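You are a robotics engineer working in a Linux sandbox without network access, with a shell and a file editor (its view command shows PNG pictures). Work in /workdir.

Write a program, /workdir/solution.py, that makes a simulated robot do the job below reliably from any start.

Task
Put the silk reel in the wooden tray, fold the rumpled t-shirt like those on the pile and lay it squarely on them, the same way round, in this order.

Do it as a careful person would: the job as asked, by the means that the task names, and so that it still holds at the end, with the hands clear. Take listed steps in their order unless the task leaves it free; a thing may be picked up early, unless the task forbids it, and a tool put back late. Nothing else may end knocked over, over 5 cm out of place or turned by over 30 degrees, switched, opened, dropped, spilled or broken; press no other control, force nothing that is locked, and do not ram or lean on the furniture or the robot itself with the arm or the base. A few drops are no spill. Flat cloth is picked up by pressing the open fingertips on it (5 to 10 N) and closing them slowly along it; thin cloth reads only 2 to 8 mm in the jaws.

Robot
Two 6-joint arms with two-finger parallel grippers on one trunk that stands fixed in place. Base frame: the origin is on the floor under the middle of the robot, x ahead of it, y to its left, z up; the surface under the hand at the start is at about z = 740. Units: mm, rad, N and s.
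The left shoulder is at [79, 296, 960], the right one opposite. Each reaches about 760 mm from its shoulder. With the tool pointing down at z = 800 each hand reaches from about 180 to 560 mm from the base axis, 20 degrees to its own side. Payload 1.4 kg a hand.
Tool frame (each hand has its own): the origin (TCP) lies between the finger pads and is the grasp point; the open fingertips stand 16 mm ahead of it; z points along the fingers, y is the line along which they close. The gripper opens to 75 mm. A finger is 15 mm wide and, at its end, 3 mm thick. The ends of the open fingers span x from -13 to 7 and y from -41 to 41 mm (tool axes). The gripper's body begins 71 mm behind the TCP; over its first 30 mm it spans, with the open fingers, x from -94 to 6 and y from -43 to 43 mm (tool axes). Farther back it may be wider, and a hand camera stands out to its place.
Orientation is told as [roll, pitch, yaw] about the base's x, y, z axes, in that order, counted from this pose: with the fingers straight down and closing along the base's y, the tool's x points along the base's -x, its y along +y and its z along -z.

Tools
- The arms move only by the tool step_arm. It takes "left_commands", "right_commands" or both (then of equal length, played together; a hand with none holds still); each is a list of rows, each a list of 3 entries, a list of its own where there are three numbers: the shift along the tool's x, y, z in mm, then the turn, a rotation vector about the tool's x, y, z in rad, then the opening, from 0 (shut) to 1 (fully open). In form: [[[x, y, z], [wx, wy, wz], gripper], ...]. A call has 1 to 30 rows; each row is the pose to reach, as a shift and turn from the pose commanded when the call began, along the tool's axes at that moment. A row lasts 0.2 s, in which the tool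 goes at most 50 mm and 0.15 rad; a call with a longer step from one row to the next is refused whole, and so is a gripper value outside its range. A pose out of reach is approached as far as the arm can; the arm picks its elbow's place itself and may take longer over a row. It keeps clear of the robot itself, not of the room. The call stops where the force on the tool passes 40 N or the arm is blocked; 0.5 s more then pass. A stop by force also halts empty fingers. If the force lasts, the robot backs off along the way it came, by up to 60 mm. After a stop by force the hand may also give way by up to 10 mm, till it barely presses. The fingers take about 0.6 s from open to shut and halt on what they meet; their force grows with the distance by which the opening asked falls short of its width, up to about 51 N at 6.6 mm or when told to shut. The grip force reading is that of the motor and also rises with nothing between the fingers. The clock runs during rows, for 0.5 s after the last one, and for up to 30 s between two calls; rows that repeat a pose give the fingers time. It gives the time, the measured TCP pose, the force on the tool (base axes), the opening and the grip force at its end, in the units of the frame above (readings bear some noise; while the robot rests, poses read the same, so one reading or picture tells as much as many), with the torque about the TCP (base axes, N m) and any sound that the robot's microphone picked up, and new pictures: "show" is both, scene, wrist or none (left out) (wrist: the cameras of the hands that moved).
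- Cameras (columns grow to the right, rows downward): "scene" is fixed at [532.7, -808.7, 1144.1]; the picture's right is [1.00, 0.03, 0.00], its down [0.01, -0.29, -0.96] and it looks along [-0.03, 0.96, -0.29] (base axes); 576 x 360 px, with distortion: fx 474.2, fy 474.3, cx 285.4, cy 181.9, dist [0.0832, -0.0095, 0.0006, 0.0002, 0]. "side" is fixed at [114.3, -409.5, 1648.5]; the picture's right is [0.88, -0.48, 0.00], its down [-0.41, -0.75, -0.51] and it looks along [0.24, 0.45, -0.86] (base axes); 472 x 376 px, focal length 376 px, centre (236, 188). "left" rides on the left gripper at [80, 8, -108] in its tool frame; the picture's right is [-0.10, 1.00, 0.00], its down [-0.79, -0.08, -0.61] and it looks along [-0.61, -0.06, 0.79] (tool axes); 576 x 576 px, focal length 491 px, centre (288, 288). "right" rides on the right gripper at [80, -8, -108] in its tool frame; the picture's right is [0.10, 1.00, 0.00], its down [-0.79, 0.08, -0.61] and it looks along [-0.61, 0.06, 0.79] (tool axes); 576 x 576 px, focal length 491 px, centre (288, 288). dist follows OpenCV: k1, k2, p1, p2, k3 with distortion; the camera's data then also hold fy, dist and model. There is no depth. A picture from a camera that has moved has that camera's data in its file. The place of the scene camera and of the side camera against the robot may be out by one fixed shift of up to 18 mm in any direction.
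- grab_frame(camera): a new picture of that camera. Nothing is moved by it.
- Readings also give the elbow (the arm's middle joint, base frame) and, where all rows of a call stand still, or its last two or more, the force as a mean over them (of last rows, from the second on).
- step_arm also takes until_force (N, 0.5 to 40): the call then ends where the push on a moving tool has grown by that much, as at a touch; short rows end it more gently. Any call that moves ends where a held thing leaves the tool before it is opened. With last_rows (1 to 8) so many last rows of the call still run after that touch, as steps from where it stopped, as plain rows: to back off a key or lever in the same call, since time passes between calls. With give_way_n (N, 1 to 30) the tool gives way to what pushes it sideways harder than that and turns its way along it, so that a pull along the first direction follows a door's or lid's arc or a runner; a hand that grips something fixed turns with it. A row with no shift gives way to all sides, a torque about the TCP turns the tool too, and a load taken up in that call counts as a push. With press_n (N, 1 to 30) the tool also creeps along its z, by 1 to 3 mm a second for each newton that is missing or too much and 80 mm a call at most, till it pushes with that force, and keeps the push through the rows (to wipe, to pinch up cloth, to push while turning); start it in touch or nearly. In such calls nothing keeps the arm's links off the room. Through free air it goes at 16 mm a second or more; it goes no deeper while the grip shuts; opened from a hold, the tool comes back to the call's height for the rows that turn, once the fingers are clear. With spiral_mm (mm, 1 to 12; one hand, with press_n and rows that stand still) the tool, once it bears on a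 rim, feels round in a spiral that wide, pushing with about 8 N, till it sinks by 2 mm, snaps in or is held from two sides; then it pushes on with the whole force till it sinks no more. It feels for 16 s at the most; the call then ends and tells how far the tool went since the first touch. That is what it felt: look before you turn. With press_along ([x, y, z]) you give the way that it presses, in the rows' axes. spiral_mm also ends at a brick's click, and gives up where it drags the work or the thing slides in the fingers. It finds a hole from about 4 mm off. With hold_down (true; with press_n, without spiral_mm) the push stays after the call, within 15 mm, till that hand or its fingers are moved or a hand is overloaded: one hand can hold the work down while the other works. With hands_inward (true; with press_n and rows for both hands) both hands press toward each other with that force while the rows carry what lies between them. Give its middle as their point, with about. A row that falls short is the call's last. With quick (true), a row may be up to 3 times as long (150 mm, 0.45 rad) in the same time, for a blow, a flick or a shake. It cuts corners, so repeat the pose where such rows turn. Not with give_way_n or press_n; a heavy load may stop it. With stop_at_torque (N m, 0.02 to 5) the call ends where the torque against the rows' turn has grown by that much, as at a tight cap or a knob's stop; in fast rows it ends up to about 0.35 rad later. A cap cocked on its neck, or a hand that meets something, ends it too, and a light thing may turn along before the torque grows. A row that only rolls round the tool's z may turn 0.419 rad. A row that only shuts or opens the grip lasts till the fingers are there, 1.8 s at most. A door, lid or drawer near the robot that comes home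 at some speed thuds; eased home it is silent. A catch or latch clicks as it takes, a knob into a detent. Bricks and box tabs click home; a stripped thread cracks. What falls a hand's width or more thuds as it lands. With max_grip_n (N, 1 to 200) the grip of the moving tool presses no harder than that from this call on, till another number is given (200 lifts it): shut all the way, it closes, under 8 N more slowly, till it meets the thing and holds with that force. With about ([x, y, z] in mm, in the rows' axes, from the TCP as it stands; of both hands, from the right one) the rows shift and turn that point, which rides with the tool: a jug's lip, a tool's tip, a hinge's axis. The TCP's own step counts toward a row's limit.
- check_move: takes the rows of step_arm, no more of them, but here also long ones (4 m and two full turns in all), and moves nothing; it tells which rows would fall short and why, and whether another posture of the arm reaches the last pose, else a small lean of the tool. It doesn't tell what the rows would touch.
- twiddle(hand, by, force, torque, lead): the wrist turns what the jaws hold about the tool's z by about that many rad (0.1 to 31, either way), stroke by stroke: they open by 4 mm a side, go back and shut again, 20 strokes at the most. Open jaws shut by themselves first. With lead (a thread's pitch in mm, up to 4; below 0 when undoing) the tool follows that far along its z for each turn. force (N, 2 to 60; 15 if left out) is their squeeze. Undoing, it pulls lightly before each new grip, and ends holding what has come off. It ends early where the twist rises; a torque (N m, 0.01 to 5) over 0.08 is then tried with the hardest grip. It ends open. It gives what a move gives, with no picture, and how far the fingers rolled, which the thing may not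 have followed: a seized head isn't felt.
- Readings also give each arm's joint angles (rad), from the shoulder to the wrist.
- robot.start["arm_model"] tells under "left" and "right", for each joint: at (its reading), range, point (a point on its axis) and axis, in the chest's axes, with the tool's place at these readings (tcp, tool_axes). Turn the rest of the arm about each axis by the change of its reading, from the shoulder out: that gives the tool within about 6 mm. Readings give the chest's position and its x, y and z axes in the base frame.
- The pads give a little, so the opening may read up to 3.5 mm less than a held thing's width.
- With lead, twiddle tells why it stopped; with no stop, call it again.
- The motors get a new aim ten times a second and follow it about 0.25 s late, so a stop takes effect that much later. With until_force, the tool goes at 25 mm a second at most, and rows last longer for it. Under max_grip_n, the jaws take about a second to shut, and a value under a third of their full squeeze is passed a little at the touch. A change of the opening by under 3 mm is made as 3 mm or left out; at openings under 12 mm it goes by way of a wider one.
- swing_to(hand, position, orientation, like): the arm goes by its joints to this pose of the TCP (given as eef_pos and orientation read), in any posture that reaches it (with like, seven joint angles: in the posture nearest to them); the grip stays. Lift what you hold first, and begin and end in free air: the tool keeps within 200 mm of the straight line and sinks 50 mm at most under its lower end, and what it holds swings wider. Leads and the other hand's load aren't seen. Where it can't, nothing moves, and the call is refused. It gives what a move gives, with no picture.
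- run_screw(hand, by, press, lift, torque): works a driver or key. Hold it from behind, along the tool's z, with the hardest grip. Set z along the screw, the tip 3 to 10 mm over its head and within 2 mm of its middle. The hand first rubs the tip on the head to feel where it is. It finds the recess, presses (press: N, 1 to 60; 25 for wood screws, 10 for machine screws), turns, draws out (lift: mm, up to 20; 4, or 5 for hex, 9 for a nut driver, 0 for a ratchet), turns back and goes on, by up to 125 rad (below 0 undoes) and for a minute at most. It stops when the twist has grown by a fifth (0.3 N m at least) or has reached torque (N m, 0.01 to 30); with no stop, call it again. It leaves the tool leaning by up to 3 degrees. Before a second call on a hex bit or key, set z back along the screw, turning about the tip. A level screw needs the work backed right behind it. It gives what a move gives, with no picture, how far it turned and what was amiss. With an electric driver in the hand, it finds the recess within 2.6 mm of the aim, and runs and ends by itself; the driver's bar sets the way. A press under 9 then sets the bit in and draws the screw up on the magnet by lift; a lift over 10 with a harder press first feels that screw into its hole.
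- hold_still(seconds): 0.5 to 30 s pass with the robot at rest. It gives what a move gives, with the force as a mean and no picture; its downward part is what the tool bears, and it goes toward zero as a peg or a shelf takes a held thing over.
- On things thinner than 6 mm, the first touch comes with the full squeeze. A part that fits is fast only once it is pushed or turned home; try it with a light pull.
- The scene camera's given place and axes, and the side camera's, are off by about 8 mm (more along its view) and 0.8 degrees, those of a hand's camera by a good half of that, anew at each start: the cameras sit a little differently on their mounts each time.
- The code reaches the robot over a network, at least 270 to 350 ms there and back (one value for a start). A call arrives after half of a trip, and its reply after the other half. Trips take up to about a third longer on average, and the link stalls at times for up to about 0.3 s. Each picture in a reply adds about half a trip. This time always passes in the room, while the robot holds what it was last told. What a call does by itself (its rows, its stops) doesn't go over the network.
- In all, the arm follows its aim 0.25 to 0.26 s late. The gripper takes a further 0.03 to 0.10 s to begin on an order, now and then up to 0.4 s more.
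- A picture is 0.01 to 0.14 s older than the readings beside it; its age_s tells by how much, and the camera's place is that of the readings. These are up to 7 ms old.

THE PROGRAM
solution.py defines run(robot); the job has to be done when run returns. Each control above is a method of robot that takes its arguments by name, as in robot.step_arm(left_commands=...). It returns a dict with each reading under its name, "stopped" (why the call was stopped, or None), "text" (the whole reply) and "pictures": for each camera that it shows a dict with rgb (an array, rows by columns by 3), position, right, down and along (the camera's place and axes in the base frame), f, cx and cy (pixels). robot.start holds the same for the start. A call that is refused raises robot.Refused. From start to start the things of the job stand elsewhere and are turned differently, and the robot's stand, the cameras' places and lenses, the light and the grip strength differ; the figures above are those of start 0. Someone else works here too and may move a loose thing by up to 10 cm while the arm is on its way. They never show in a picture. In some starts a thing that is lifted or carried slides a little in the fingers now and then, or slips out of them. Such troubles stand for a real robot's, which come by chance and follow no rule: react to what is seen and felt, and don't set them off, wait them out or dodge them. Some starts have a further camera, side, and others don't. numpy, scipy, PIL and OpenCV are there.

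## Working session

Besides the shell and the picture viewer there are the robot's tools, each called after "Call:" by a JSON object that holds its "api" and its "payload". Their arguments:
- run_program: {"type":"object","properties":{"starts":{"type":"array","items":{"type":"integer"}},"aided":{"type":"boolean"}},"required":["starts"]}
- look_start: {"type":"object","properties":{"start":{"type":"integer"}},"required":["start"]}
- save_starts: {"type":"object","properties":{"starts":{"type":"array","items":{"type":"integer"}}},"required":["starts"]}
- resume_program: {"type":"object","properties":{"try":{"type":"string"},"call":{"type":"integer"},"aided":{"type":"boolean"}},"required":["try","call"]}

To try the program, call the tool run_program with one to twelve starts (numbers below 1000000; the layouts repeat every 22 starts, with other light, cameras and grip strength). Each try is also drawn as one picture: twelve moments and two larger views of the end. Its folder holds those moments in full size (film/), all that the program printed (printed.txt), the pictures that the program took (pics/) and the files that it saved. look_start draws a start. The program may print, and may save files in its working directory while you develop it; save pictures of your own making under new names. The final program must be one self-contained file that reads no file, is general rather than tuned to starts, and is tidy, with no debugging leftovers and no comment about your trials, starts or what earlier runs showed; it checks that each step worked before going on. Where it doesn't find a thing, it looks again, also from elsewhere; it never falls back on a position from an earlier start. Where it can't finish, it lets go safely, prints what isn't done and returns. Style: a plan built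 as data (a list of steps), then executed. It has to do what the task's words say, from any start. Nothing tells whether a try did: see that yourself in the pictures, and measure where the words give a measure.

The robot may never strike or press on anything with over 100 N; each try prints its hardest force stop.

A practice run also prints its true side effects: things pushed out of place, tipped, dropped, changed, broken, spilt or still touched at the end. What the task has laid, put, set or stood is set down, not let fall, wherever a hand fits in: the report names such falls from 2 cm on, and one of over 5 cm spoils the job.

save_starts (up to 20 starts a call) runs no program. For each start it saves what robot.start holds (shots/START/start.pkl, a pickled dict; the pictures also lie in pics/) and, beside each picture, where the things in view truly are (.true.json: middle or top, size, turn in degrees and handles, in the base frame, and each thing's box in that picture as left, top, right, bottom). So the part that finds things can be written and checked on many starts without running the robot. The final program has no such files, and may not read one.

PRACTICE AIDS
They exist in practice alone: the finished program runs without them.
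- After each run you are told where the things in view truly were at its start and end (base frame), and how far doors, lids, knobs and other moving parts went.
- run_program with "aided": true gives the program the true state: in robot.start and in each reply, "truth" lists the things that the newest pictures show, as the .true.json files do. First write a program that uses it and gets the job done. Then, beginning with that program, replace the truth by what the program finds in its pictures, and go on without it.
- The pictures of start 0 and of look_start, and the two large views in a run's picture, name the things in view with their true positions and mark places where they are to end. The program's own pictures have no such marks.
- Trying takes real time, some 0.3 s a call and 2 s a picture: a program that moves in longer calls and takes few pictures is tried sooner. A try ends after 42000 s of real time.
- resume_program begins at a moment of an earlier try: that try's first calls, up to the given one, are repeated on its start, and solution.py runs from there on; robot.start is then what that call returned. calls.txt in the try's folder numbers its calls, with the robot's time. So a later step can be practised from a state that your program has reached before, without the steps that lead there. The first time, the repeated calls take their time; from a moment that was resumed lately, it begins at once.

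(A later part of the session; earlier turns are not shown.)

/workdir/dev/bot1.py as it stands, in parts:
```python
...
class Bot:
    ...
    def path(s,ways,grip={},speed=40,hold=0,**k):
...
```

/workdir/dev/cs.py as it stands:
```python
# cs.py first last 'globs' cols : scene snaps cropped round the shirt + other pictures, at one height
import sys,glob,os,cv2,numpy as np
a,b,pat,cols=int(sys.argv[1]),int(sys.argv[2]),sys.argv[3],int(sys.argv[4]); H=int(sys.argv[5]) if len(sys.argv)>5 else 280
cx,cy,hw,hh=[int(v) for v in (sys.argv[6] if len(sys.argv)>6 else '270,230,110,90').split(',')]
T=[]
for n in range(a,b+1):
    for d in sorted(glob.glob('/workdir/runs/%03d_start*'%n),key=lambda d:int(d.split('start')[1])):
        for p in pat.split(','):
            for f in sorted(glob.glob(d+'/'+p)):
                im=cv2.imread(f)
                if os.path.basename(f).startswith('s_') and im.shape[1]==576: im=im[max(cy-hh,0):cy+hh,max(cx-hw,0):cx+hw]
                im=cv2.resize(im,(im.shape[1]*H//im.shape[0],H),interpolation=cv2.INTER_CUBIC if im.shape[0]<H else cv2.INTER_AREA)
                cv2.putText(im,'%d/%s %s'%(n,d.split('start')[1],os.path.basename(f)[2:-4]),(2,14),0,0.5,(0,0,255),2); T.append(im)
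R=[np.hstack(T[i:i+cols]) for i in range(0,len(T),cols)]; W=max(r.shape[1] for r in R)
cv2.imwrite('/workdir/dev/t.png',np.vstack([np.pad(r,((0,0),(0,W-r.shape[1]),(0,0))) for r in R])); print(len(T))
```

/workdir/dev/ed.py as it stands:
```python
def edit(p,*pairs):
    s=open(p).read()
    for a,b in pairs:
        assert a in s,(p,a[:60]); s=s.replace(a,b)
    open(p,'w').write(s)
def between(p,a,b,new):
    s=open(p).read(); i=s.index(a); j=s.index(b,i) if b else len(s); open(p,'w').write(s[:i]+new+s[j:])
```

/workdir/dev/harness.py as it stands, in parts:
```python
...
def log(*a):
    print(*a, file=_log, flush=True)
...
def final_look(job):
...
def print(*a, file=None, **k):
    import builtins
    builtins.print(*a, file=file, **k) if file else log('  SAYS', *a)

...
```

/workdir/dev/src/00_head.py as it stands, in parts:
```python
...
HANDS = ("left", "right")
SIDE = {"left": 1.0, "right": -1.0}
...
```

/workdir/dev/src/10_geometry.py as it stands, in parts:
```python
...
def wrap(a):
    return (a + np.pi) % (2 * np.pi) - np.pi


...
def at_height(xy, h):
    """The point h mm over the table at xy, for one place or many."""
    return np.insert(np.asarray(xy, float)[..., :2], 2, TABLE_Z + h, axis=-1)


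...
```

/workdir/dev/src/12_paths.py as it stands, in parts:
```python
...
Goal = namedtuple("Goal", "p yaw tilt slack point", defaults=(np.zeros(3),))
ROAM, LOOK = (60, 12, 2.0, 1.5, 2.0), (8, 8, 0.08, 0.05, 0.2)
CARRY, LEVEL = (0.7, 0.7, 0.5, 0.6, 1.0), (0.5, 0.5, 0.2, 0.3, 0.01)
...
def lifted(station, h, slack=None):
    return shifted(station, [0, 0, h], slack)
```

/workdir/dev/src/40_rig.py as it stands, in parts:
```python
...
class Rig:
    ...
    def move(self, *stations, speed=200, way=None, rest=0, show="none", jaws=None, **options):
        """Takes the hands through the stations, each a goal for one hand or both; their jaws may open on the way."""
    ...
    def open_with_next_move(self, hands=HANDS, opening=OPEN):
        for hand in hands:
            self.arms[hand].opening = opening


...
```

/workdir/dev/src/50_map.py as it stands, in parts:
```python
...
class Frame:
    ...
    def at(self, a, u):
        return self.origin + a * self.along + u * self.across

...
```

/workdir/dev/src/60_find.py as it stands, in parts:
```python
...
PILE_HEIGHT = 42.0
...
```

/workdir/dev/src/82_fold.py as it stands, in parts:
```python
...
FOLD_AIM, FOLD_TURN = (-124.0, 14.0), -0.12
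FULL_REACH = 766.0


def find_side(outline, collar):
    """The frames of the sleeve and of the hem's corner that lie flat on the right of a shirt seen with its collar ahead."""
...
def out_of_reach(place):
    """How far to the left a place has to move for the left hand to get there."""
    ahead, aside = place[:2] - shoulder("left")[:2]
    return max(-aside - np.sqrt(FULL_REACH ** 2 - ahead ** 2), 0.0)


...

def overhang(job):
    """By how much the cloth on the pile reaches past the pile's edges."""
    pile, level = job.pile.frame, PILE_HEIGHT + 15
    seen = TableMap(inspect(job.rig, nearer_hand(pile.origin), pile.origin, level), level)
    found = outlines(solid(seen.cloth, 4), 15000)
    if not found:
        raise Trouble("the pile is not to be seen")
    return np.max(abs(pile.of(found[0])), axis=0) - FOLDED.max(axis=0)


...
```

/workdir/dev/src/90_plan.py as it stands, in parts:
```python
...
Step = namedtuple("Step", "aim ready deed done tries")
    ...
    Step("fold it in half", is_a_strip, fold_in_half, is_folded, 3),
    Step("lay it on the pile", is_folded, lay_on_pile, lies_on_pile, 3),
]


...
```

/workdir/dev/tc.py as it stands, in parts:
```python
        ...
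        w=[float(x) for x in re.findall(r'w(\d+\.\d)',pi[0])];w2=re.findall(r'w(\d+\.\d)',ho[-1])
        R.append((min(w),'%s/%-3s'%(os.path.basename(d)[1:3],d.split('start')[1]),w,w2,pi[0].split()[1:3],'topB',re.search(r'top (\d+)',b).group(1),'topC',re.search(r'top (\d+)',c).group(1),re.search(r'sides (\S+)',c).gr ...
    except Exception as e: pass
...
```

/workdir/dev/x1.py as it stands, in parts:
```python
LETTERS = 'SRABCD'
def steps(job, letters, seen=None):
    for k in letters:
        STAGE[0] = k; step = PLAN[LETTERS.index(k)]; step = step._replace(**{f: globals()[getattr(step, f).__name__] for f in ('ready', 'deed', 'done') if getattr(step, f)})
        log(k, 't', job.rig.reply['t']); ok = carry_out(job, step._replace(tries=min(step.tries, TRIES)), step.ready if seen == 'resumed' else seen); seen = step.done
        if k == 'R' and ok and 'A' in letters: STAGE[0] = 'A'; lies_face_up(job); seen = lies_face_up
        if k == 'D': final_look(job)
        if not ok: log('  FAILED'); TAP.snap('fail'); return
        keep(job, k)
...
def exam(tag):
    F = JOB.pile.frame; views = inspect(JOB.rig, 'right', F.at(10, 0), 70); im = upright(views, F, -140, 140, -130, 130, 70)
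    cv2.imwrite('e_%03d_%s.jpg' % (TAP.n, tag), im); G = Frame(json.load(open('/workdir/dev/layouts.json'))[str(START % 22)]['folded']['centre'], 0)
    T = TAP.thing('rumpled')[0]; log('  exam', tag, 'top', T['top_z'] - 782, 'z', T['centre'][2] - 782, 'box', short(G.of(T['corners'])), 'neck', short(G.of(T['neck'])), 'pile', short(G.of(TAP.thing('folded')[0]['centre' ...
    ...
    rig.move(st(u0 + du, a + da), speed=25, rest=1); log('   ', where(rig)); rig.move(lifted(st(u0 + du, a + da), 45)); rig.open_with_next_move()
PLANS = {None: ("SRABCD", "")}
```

```bash
cd /workdir/dev; mkdir -p old/src8; cp src/*.py old/src8/; python3 - <<'E'
from ed import edit
edit('src/82_fold.py',
("""FULL_REACH = 766.0
""", """FULL_REACH = 766.0
# Smoothing: where along the pile the hands draw the cloth apart, and how far they go lengthwise as they do.
TUGS = ((-60, 0), (-10, 0), (35, 8), (-80, -8))
"""),
("""def overhang(job):""", '''def smooth_out(job):
    """Presses the cloth near both side edges and draws it apart, at each place that the left hand reaches."""
    rig, pile = job.rig, job.pile.frame

    def pressing(a, u):
        return {hand: Goal(at_height(pile.at(a, SIDE[hand] * u), PILE_HEIGHT + 9), wrap(pile.angle), 0.3, CARRY) for hand in HANDS}

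    rig.open_with_next_move(HANDS, 14.0)
    rig.move(lifted(pressing(TUGS[0][0], 76), 70), way=ROAM)
    for a, ahead in TUGS:
        if out_of_reach(pile.at(a, 58)) < 3:
            start, end = pressing(a, 58), pressing(a + ahead, 76)
            rig.move(lifted(start, 40), start, speed=80)
            rig.move(end, speed=25, rest=1)
            rig.move(lifted(end, 45))
    rig.open_with_next_move()


def overhang(job):'''))
edit('src/90_plan.py',
("""lay_on_pile, lies_on_pile, 3),
""", """lay_on_pile, lies_on_pile, 3),
    Step("smooth it", lies_on_pile, smooth_out, lies_on_pile, 2),
"""))
edit('x1.py', ("LETTERS = 'SRABCD'", "LETTERS = 'SRABCDE'"), ("if k == 'D': final_look(job)", "if k == 'D' and 'E' in letters: exam('D')\n        if k == letters[-1] and k in 'DE': final_look(job)"), ('("SRABCD", "")', '("SRABCDE", "")'))
E
for r in 086_start87 086_start109 088_start218 088_start214; do grep "STATE D" ../runs/$r/log.txt; grep " end " ../runs/$r/log.txt; done; cat src/20_views.py src/50_map.py src/60_find.py
```

```text
#STATE D 185
  end sides [199,169,171,185] top 84 TRUE [[48,72],[65,-27],[-4,36],[-15,16],[76,7]] box [[57,107],[-112,95],[-114,-76],[70,-92]] pile [0,0]
#STATE D 187
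  end sides [187,183,184,191] top 89 TRUE [[62,17],[60,-35],[3,39],[31,-21],[75,4]] box [[69,96],[-114,87],[-111,-97],[80,-91]] pile [0,0]
#STATE D 166
80 CHECK left hand would fall short: row 13, 14, 15, 16, 17, 18, 19, 20, 21 (row 13: joint 4 at its end (1 is at the shoulder); short by 21.0 mm and 5.76 rad; another posture of the arm reaches the last pose)
  end sides [174,193,186,197] top 84 TRUE [[65,12],[62,-52],[26,23],[23,-19],[95,0]] box [[95,74],[-98,83],[-109,-103],[88,-100]] pile [1,1]
#STATE D 187
  end sides [170,184,183,207] top 88 TRUE [[53,-5],[58,-40],[19,43],[18,-26],[83,10]] box [[82,87],[-102,82],[-102,-101],[104,-82]] pile [0,0]

# ---------------------------------------------------------------- pictures

CLEAR_OF_GRIPPER = [(0, 0), (575, 0), (575, 290), (450, 165), (385, 165), (385, 380),
                    (205, 380), (205, 165), (130, 165), (0, 300)]
SHUT_FINGERS = [(270, 215), (325, 215), (475, 470), (575, 470), (575, 575), (0, 575), (0, 470), (125, 470)]
Colours = namedtuple("Colours", "table cloth wood red")


def surrounded(mask, votes, width):
    """The patches of a mask for which the votes in and about them add up to more than nothing."""
    patches = cv2.connectedComponents(cv2.dilate(np.uint8(mask), np.ones((2 * width + 1, 2 * width + 1))))[1]
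    return mask & (np.bincount(patches.ravel(), votes.ravel()) > 0)[patches]


def classify(rgb):
    """Sorts the pixels by colour into green table, yellow cloth with its print, brown wood and red thread."""
    r, g, b = cv2.split(cv2.GaussianBlur(rgb, (0, 0), 1.0).astype(np.float32) + 4)
    redness, yellowness = np.log(r / g), np.log(g / b)
    table = (redness < np.where(r > 170, -0.15, -0.07)) & (yellowness < 0.2)
    cloth = (redness > -0.1) & (yellowness > np.maximum(0.18, 0.1 + 1.25 * redness))
    glare = (g > 222) & (r > 222) & ~cloth
    cloth |= surrounded(glare, np.float32(cloth) - table, 3) | glare & (yellowness > 0.04)
    red = redness > np.maximum(0.4, 0.34 + 0.75 * yellowness)
    printed = surrounded(red, (cloth - 0.55) * ~red, 10)
    wood = (redness > 0.16) & (redness < 0.7) & (yellowness > 0.03) & (yellowness < 1.15 * redness)
    return Colours(table, cloth | printed, wood & ~red, red & ~printed)


class View:
    """A picture from a hand's camera, with the arm's readings at that moment."""

    def __init__(self, arm, picture, reading):
        self.arm, self.rgb, self.colours = arm, picture["rgb"], classify(picture["rgb"])
        self.K = np.array([[picture["f"], 0, picture["cx"] - 0.5], [0, picture["f"], picture["cy"] - 0.5], [0, 0, 1]])
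        self.q = inverse(arm.hand, reading)
        self.torques = weight_torques(arm.hand, self.q)
        axes = np.column_stack([picture["right"], picture["down"], picture["along"]])
        self.mount = Pose(reading.R.T @ (picture["position"] - reading.p), reading.R.T @ axes)
        self.camera = self.camera_with(arm.errors)
        self.jaws_open = arm.opening == OPEN

    def clear(self):
        """The part of the picture that neither the fingers nor what they hold can hide."""
        mask = self.arm.clear.copy()
        mask[[0, -1]] = mask[:, [0, -1]] = 0
        if not self.jaws_open:
            mask[198:, 170:406] = 0
        return mask

    def camera_with(self, errors):
        tool = forward(self.arm.hand, bent(self.q, self.torques, errors))[0]
        mount = remounted(self.mount, errors)
        return Pose(tool.p + tool.R @ mount.p, tool.R @ mount.R)

    def rays(self, pixels):
        pixels = np.asarray(pixels, float).reshape(-1, 2)
        return np.column_stack([pixels, np.ones(len(pixels))]) @ np.linalg.inv(self.K).T

    def to_plane(self, pixels, h=0.0):
        """Where the pixels lie if they show something h mm over the table."""
        d = self.rays(pixels) @ self.camera.R.T
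        return self.camera.p[:2] + d[:, :2] * ((TABLE_Z + h - self.camera.p[2]) / np.minimum(d[:, 2:], -1e-3))

    def project(self, points):
        u = (points - self.camera.p) @ self.camera.R @ self.K.T
        return u[..., :2] / np.maximum(u[..., 2:], 1e-3)

    def read(self, layer, points):
        """The values of a layer of the picture at points of the room; zero outside the picture."""
        return map_coordinates(np.float32(layer), np.moveaxis(self.project(points)[..., ::-1], -1, 0), order=1)

    def homography(self, origin, step, h=0.0):
        """From a grid over the table (columns along x, rows along y) to the picture."""
        c = self.camera.p
        return self.K @ self.camera.R.T @ np.array([[step, 0, origin[0] - c[0]], [0, step, origin[1] - c[1]],
                                                    [0, 0, TABLE_Z + h - c[2]]])

    def warp(self, image, origin, size, step, h=0.0):
        return cv2.warpPerspective(image, self.homography(origin, step, h), size,
                                   flags=cv2.WARP_INVERSE_MAP | cv2.INTER_LINEAR)

    def depths(self, h=0.0):
        """For each pixel, how far ahead of the camera the level h mm over the table lies."""
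        a = self.camera.R[2] @ np.linalg.inv(self.K)
        rows, columns = np.ogrid[:self.rgb.shape[0], :self.rgb.shape[1]]
        slope = np.minimum(a[0] * columns + a[1] * rows + a[2], -1e-3)
        return ((TABLE_Z + h - self.camera.p[2]) / slope).astype(np.float32)


# ---------------------------------------------------------------- maps of the table

MAP_ORIGIN, MAP_SIZE, MAP_STEP = np.array([100.0, -760.0]), (400, 760), 2.0


def to_cells(xy):
    return (np.asarray(xy, float)[..., :2] - MAP_ORIGIN) / MAP_STEP


def to_places(cells):
    return np.asarray(cells, float) * MAP_STEP + MAP_ORIGIN


def solid(mask, radius):
    """The mask without its parts that are too thin to hold a disc."""
    size = 2 * int(round(radius / MAP_STEP)) + 1
    return cv2.morphologyEx(np.uint8(mask), cv2.MORPH_OPEN, cv2.getStructuringElement(cv2.MORPH_ELLIPSE, (size, size))) > 0


def painted(outline):
    mask = np.zeros(MAP_SIZE[::-1], np.uint8)
    cv2.fillPoly(mask, [np.round(to_cells(outline)).astype(np.int32)], 1)
    return mask


def outlines(mask, least=0.0):
    """The outer outlines of a mask's patches from the least area on, the largest first."""
    found = [to_places(c[:, 0]) for c in cv2.findContours(np.uint8(mask), cv2.RETR_EXTERNAL, cv2.CHAIN_APPROX_NONE)[0]]
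    return sorted((outline for outline in found if area(outline) >= least), key=area, reverse=True)


def area(outline):
    return cv2.contourArea(np.asarray(outline, np.float32))


def clearance(mask):
    """For each cell, how far it lies outside the mask; inside it is negative."""
    inside, outside = (cv2.distanceTransform(np.uint8(m), cv2.DIST_L2, cv2.DIST_MASK_PRECISE) for m in (mask > 0, mask == 0))
    return (outside - inside + np.where(mask > 0, 0.5, -0.5)) * MAP_STEP


def read_map(layer, places):
    return map_coordinates(layer, np.moveaxis(to_cells(places)[..., ::-1], -1, 0), order=1, mode="nearest")


class TableMap:
    """Several views merged as seen from above, at the level h mm over the table.

    A thing that stands up hides the table behind it from some views, so a sight of bare table counts most."""

    def __init__(self, views, h=2.0):
        votes = np.zeros(MAP_SIZE[::-1] + (5,), np.float32)
        for view in views:
            depths = view.depths(h)
            weight = view.clear() * (depths < 900) * (300 / depths) ** 3
            layers = np.dstack([*view.colours, np.ones_like(weight)]) * weight[..., None]
            votes += view.warp(layers.astype(np.float32), MAP_ORIGIN, MAP_SIZE, MAP_STEP, h)
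        self.seen = votes[..., 4] > 0
        winner = (votes * [3, 1, 1, 1, 0.01]).argmax(axis=2)
        self.table, self.cloth, self.wood, self.red = (self.seen & (winner == k) for k in range(4))

    def taken(self):
        """Where something other than bare table was seen."""
        return solid(self.seen & ~self.table, 4)


class Frame:
    """Coordinates on the table: along a heading, and across it to the left."""

    def __init__(self, origin, angle):
        self.origin, self.angle = np.array(origin, float)[:2], angle
        self.along, self.across = self.axes = np.array([direction(angle), direction(angle + np.pi / 2)])

    def at(self, a, u):
        return self.origin + a * self.along + u * self.across

    def placed(self, points):
        return self.origin + np.asarray(points) @ self.axes

    def of(self, points):
        return (np.asarray(points)[..., :2] - self.origin) @ self.axes.T


def dotted(corners, spacing=8.0):
    """Points at even steps along a chain of corners."""
    lengths = np.r_[0, np.cumsum(np.linalg.norm(np.diff(corners, axis=0), axis=1))]
    return resampled(corners, lengths, np.linspace(0, lengths[-1], int(lengths[-1] / spacing) + 1))


def fit_edge(shape, outline, origins, angles):
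    """The frame, near one of the origins and angles, that lays a shape on the outline; and the mean miss."""
    distance, points = clearance(painted(outline)), dotted(shape)
    turns = np.array([points @ Frame((0, 0), angle).axes for angle in angles])
    misses = np.minimum(abs(read_map(distance, origins[:, None, None] + turns)), 20).mean(axis=2)
    i, j = np.unravel_index(misses.argmin(), misses.shape)
    fit = least_squares(lambda x: read_map(distance, Frame(x[:2], x[2]).placed(points)), [*origins[i], angles[j]],
                        loss="soft_l1", f_scale=2, x_scale=[1, 1, 0.01])
    return Frame(fit.x[:2], fit.x[2]), float(abs(fit.fun).mean())


def box(size):
    """Points round a rectangle about the origin."""
    return dotted(np.array([(1, 1), (-1, 1), (-1, -1), (1, -1), (1, 1)]) * size / 2)


# ---------------------------------------------------------------- looking for things

# Viewpoints for either hand: distance from the shoulder, inward swing, height, tilt and turn (mm and degrees).
SURVEY = [(230, -15, 195, -15, 0), (300, -12, 250, 0, 0), (330, 15, 200, 10, 85), (400, 10, 150, 0, 40),
          (400, 10, 150, 0, -40), (480, 20, 180, 15, 0), (320, 33, 245, 0, 0), (230, 35, 195, -15, 0)]
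OUTSKIRTS = [(250, 0, 230, 10, 80), (420, -5, 220, 15, 60), (500, 0, 220, 20, 0), (380, 25, 260, 20, -30)]
PARKING = (300, -12, 250, 0, 0)

# Ways to watch a place: the fingertips' height, their least and greatest tilt, and the place's angle off their axis.
Look = namedtuple("Look", "height least most angle")
STEEPLY, ASLANT, PAST_A_LOAD = Look(210, -0.3, 0.2, 0.48), Look(150, 0.3, 0.4, 0.48), Look(230, -0.1, 0.4, 0.29)

REEL_RADIUS, REEL_LENGTH = 16.5, 42.0
TRAY_SIZE, TRAY_HEIGHT, TRAY_FLOOR = np.array([130.0, 110.0]), 20.0, 5.0
PILE_HEIGHT = 42.0
FOLDED = np.array([(-114, 0), (-114, 92), (88, 92), (114, 57), (102, 35), (102, -35), (114, -57), (88, -92),
                   (-114, -92), (-114, 0)], float)       # outline of a folded shirt, the collar ahead

Sight = namedtuple("Sight", "frame sure lying", defaults=(False,))


def viewpoint(hand, radius, inward, height, tilt, turn):
    swing = -SIDE[hand] * np.radians(inward)
    place = shoulder(hand)[:2] + radius * direction(swing)
    return Goal(at_height(place, height), swing + SIDE[hand] * np.radians(turn), np.radians(tilt), LOOK)


def alone(hand, goal):
    """A station for one hand, with the other out of its way."""
    return {hand: goal, OTHER[hand]: viewpoint(OTHER[hand], *PARKING)}


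def nearer_hand(place):
    return min(HANDS, key=lambda hand: reach(hand, place))


def watching(hand, place, level=0.0, turn=0.0, look=STEEPLY):
    """A goal from which the hand's camera has a place in the clear part of its picture."""
    h, yaw = look.height + 0.6 * level, azimuth(hand, place) + turn
    tilt = np.clip((reach(hand, place) - 520) / 460, look.least, look.most)
    camera, ray = np.array([(82, 0, -124), (-np.sin(look.angle), 0, np.cos(look.angle))]) @ attitude(yaw, tilt).T
    middle = camera - ray * (h - level + camera[2]) / ray[2]
    return Goal(at_height(place - middle[:2], h), yaw, tilt, LOOK)


def gaze(rig, viewpoints):
    return [view for v in viewpoints for view in rig.look({hand: viewpoint(hand, *v) for hand in HANDS}).values()]


def inspect(rig, hand, place, level=0.0, look=STEEPLY):
    """Views of a place from the two sides that suit the arm best."""
    turns = np.arange(-1.6, 1.7, 0.2)
    stations = [alone(hand, watching(hand, place, level, turn, look)) for turn in turns]
    costs = postures(rig.arms, stations)[1] + 3 * turns ** 2
    first = np.argmin(costs[:-4] + costs[4:])
    return [rig.look(stations[index])[hand] for index in (first, first + 4)]


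def locate(rig, name, find, last, level, look=STEEPLY, hand=None):
    """Looks closely where a thing was last seen. Follows it if it has moved, and searches the table if it is gone."""
    searches, place = [SURVEY, OUTSKIRTS, SURVEY], last and last.frame.origin
    for _ in range(8):
        if place is not None:
            sight = find(inspect(rig, hand or nearer_hand(place), place, level, look))
            if sight and sight.sure and norm(sight.frame.origin - place) < 50:
                return sight
        elif searches:
            sight = find(gaze(rig, searches.pop(0)))
        place = sight and sight.frame.origin
    raise Trouble(f"the {name} is not to be seen")


def find_tray(views):
    """The frame of the tray, along its longer side."""
    for outline in outlines(solid(TableMap(views, TRAY_HEIGHT).wood, 5), 3000):
        middle, sides, degrees = cv2.minAreaRect(np.float32(outline))
        if min(sides) > 55 and max(sides) < 175 and middle[0] > TABLE_FRONT:
            frame = Frame(middle, np.radians(degrees + 90 * (sides[1] > sides[0])))
            return Sight(frame, np.all(abs(np.sort(sides)[::-1] - TRAY_SIZE) < 16))
    return None


def reel_surface():
    """Points on an upright reel about its middle, their normals, and which of them lie on the thread."""
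    ring = np.array([[*direction(angle), 0] for angle in np.arange(16) * np.pi / 8])
    up = np.tile([0.0, 0.0, 1.0], (16, 1))
    bands = [(14.5 * ring + z * up, ring) for z in (-14, -5, 5, 13)]
    bands += [(radius * ring + end * REEL_LENGTH / 2 * up, end * up) for end in (-1, 1) for radius in (8, 14.5)]
    points, normals = map(np.vstack, zip(*bands))
    return points, normals, normals[:, 2] == 0


def reel_match(views, middles, axes):
    """For each of the middles, the share of the reel's visible surface that has the right colour in the views."""
    points, normals, thread = reel_surface()
    points, right, total = middles[:, None] + points @ axes.T, 0.0, 1e-6
    for view in views:
        weight = np.maximum(normals @ axes.T @ unit(view.camera.p - middles.mean(axis=0)) - 0.25, 0)
        weight = weight * view.read(view.clear(), points)
        red, table = (view.read(layer, points) for layer in (view.colours.red, view.colours.table))
        right = right + np.sum(weight * np.where(thread, red, 1 - red - table), axis=1)
        total = total + weight.sum(axis=1)
    return right / (total + 1)


def reel_near(views, guesses):
    """The reel, standing or lying within 25 mm of one of the guessed places; a lying reel's frame runs along its axis."""
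    best, sight = 0.55, None
    stances = [(False, 0.0)] + [(True, angle) for angle in np.arange(8) * np.pi / 8]
    for middle, (lying, angle) in product(guesses, stances):
        axes = turned(2, angle) @ turned(1, lying * np.pi / 2)
        for step in (5.0, 1.0):
            places = middle + step * np.mgrid[-4:5, -4:5].reshape(2, -1).T
            match = reel_match(views, at_height(places, REEL_RADIUS if lying else REEL_LENGTH / 2), axes)
            middle = places[match > match.max() - 0.015].mean(axis=0)
        if match.max() > best:
            best, sight = match.max(), Sight(Frame(middle, angle), match.max() > 0.75, lying)
    return sight


def find_reel(views):
    patches = outlines(solid(TableMap(views, 12).red, 2), 80)
    return reel_near(views, [patch.mean(axis=0) for patch in patches if area(patch) < 2500 and patch[:, 0].min() > TABLE_FRONT][:8])


def find_pile(views):
    """The frame of the pile's top shirt, toward its collar."""
    for outline in outlines(solid(TableMap(views, PILE_HEIGHT - 8).cloth, 4), 15000):
        if area(outline) < 60000:
            middle, _, degrees = cv2.minAreaRect(np.float32(outline))
            frame, miss = fit_edge(FOLDED, outline, np.array([middle]), np.radians(degrees + np.arange(0, 360, 90)))
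            return Sight(frame, miss < 6)
    return None
```

```bash
cd /workdir/dev; ./build.sh x1.py; printf '086_start87 D E exam("D")\n086_start109 D E exam("D")\n088_start218 D E exam("D")\n088_start214 D E exam("D")\n' > queue.txt; cat queue.txt; cat build.sh; ls ../runs | tail -3
```

```text
086_start87 D E exam("D")
086_start109 D E exam("D")
088_start218 D E exam("D")
088_start214 D E exam("D")
#!/bin/bash
# usage: build.sh [experiment files...]; without any, the final program
cd /workdir/dev
if [ $# -eq 0 ]; then cat src/*.py > ../solution.py; else cat src/*.py harness.py "$@" > ../solution.py; fi
python3 -c "import ast;ast.parse(open('/workdir/solution.py').read())"
090_start202
091_start202
092_start202
```

Call:
{"api": "resume_program", "payload": {"try": "086_start87", "call": 185, "aided": true}}

```text
start 87: the program ran to its end; ended at 405 s after 31 calls; force stops 0; side effects: none; picture: runs/093_start87/film.png
truly, at the start (base frame, mm): silk reel middle [589.0, -356.0, 761.0], turned 42.0 degrees; wooden tray top [424.0, 320.0, 744.0], turned -117.0 degrees; rumpled t-shirt middle [491.0, -80.0, 748.0], its own corners (two of the hem, then the upper outer ends) [[390.0, 54.0, 742.0], [310.0, -188.0, 742.0], [581.0, -306.0, 743.0], [508.0, 126.0, 741.0]], the middle of its top edge [665.0, -54.0, 742.0], 67% lying open; folded yellow t-shirt middle [388.0, -467.0, 771.0], turned -89.0 degrees; folded yellow t-shirt middle [399.0, -474.0, 750.0], turned -91.0 degrees; neck disc middle [369.0, -755.0, 744.0], turned -90.0 degrees; wooden tray middle [424.0, 320.0, 750.0], turned -117.0 degrees
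truly, at the end (base frame, mm): silk reel middle [425.0, 318.0, 766.0], turned 120.0 degrees; wooden tray top [424.0, 320.0, 744.0], turned -117.0 degrees; rumpled t-shirt middle [357.0, -452.0, 795.0], its own corners (two of the hem, then the upper outer ends) [[436.0, -395.0, 786.0], [453.0, -494.0, 788.0], [382.0, -428.0, 812.0], [372.0, -450.0, 794.0]], the middle of its top edge [461.0, -453.0, 784.0], 27% lying open; folded yellow t-shirt middle [388.0, -467.0, 771.0], turned -89.0 degrees; wooden tray middle [424.0, 320.0, 750.0], turned -117.0 degrees; folded yellow t-shirt middle [399.0, -474.0, 750.0], turned -91.0 degrees
```

Call:
{"api": "resume_program", "payload": {"try": "086_start109", "call": 187, "aided": true}}

```text
start 109: the program ran to its end; ended at 390 s after 31 calls; force stops 0; side effects: none; picture: runs/094_start109/film.png
truly, at the start (base frame, mm): silk reel middle [589.0, -356.0, 761.0], turned 42.0 degrees; wooden tray top [424.0, 320.0, 744.0], turned -117.0 degrees; rumpled t-shirt middle [491.0, -80.0, 748.0], its own corners (two of the hem, then the upper outer ends) [[390.0, 54.0, 742.0], [310.0, -188.0, 742.0], [581.0, -306.0, 743.0], [508.0, 126.0, 741.0]], the middle of its top edge [665.0, -54.0, 742.0], 67% lying open; folded yellow t-shirt middle [388.0, -467.0, 771.0], turned -89.0 degrees; folded yellow t-shirt middle [399.0, -474.0, 750.0], turned -91.0 degrees; wooden tray middle [424.0, 320.0, 750.0], turned -117.0 degrees
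truly, at the end (base frame, mm): silk reel middle [429.0, 320.0, 766.0], turned 131.0 degrees; wooden tray top [424.0, 320.0, 744.0], turned -117.0 degrees; rumpled t-shirt middle [364.0, -469.0, 795.0], its own corners (two of the hem, then the upper outer ends) [[450.0, -450.0, 785.0], [448.0, -502.0, 787.0], [390.0, -426.0, 806.0], [419.0, -488.0, 788.0]], the middle of its top edge [465.0, -463.0, 783.0], 26% lying open; folded yellow t-shirt middle [388.0, -467.0, 771.0], turned -89.0 degrees; wooden tray middle [424.0, 320.0, 750.0], turned -117.0 degrees; folded yellow t-shirt middle [399.0, -474.0, 750.0], turned -91.0 degrees
```

Call:
{"api": "resume_program", "payload": {"try": "088_start218", "call": 166, "aided": true}}

```text
start 218: the program ran to its end; ended at 355 s after 43 calls; force stops 0; side effects: none; picture: runs/095_start218/film.png
truly, at the start (base frame, mm): silk reel middle [573.0, -294.0, 761.0], turned 109.0 degrees; wooden tray top [333.0, 214.0, 744.0], turned -97.0 degrees; rumpled t-shirt middle [443.0, -1.0, 748.0], its own corners (two of the hem, then the upper outer ends) [[357.0, 144.0, 742.0], [251.0, -89.0, 742.0], [508.0, -235.0, 743.0], [481.0, 202.0, 741.0]], the middle of its top edge [618.0, 7.0, 742.0], 68% lying open; wooden tray middle [333.0, 214.0, 750.0], turned -97.0 degrees; folded yellow t-shirt middle [388.0, -417.0, 771.0], turned -89.0 degrees; folded yellow t-shirt middle [399.0, -424.0, 750.0], turned -91.0 degrees
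truly, at the end (base frame, mm): silk reel middle [331.0, 221.0, 766.0], turned 171.0 degrees; wooden tray top [333.0, 214.0, 744.0], turned -97.0 degrees; rumpled t-shirt middle [376.0, -427.0, 794.0], its own corners (two of the hem, then the upper outer ends) [[453.0, -408.0, 798.0], [453.0, -472.0, 787.0], [417.0, -390.0, 808.0], [411.0, -437.0, 786.0]], the middle of its top edge [487.0, -419.0, 783.0], 29% lying open; folded yellow t-shirt middle [388.0, -416.0, 771.0], turned -89.0 degrees; wooden tray middle [333.0, 214.0, 750.0], turned -97.0 degrees; folded yellow t-shirt middle [399.0, -423.0, 750.0], turned -91.0 degrees
```

Call:
{"api": "resume_program", "payload": {"try": "088_start214", "call": 187, "aided": true}}

```text
start 214: the program ran to its end; ended at 391 s after 43 calls; force stops 0; side effects: none; picture: runs/096_start214/film.png
truly, at the start (base frame, mm): silk reel middle [577.0, -325.0, 761.0], turned -42.0 degrees; wooden tray top [349.0, 303.0, 744.0], turned -107.0 degrees; rumpled t-shirt middle [424.0, -47.0, 748.0], its own corners (two of the hem, then the upper outer ends) [[344.0, 101.0, 742.0], [229.0, -127.0, 742.0], [480.0, -284.0, 743.0], [471.0, 154.0, 741.0]], the middle of its top edge [599.0, -46.0, 742.0], 67% lying open; folded yellow t-shirt middle [338.0, -417.0, 771.0], turned -89.0 degrees; folded yellow t-shirt middle [349.0, -424.0, 750.0], turned -91.0 degrees; wooden tray middle [349.0, 303.0, 750.0], turned -107.0 degrees
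truly, at the end (base frame, mm): silk reel middle [346.0, 303.0, 766.0], turned 36.0 degrees; wooden tray top [349.0, 303.0, 744.0], turned -107.0 degrees; rumpled t-shirt middle [323.0, -423.0, 794.0], its own corners (two of the hem, then the upper outer ends) [[392.0, -421.0, 795.0], [398.0, -458.0, 789.0], [358.0, -371.0, 803.0], [357.0, -442.0, 786.0]], the middle of its top edge [429.0, -407.0, 783.0], 27% lying open; wooden tray middle [349.0, 303.0, 750.0], turned -107.0 degrees; folded yellow t-shirt middle [338.0, -417.0, 771.0], turned -89.0 degrees; folded yellow t-shirt middle [349.0, -424.0, 750.0], turned -91.0 degrees
```

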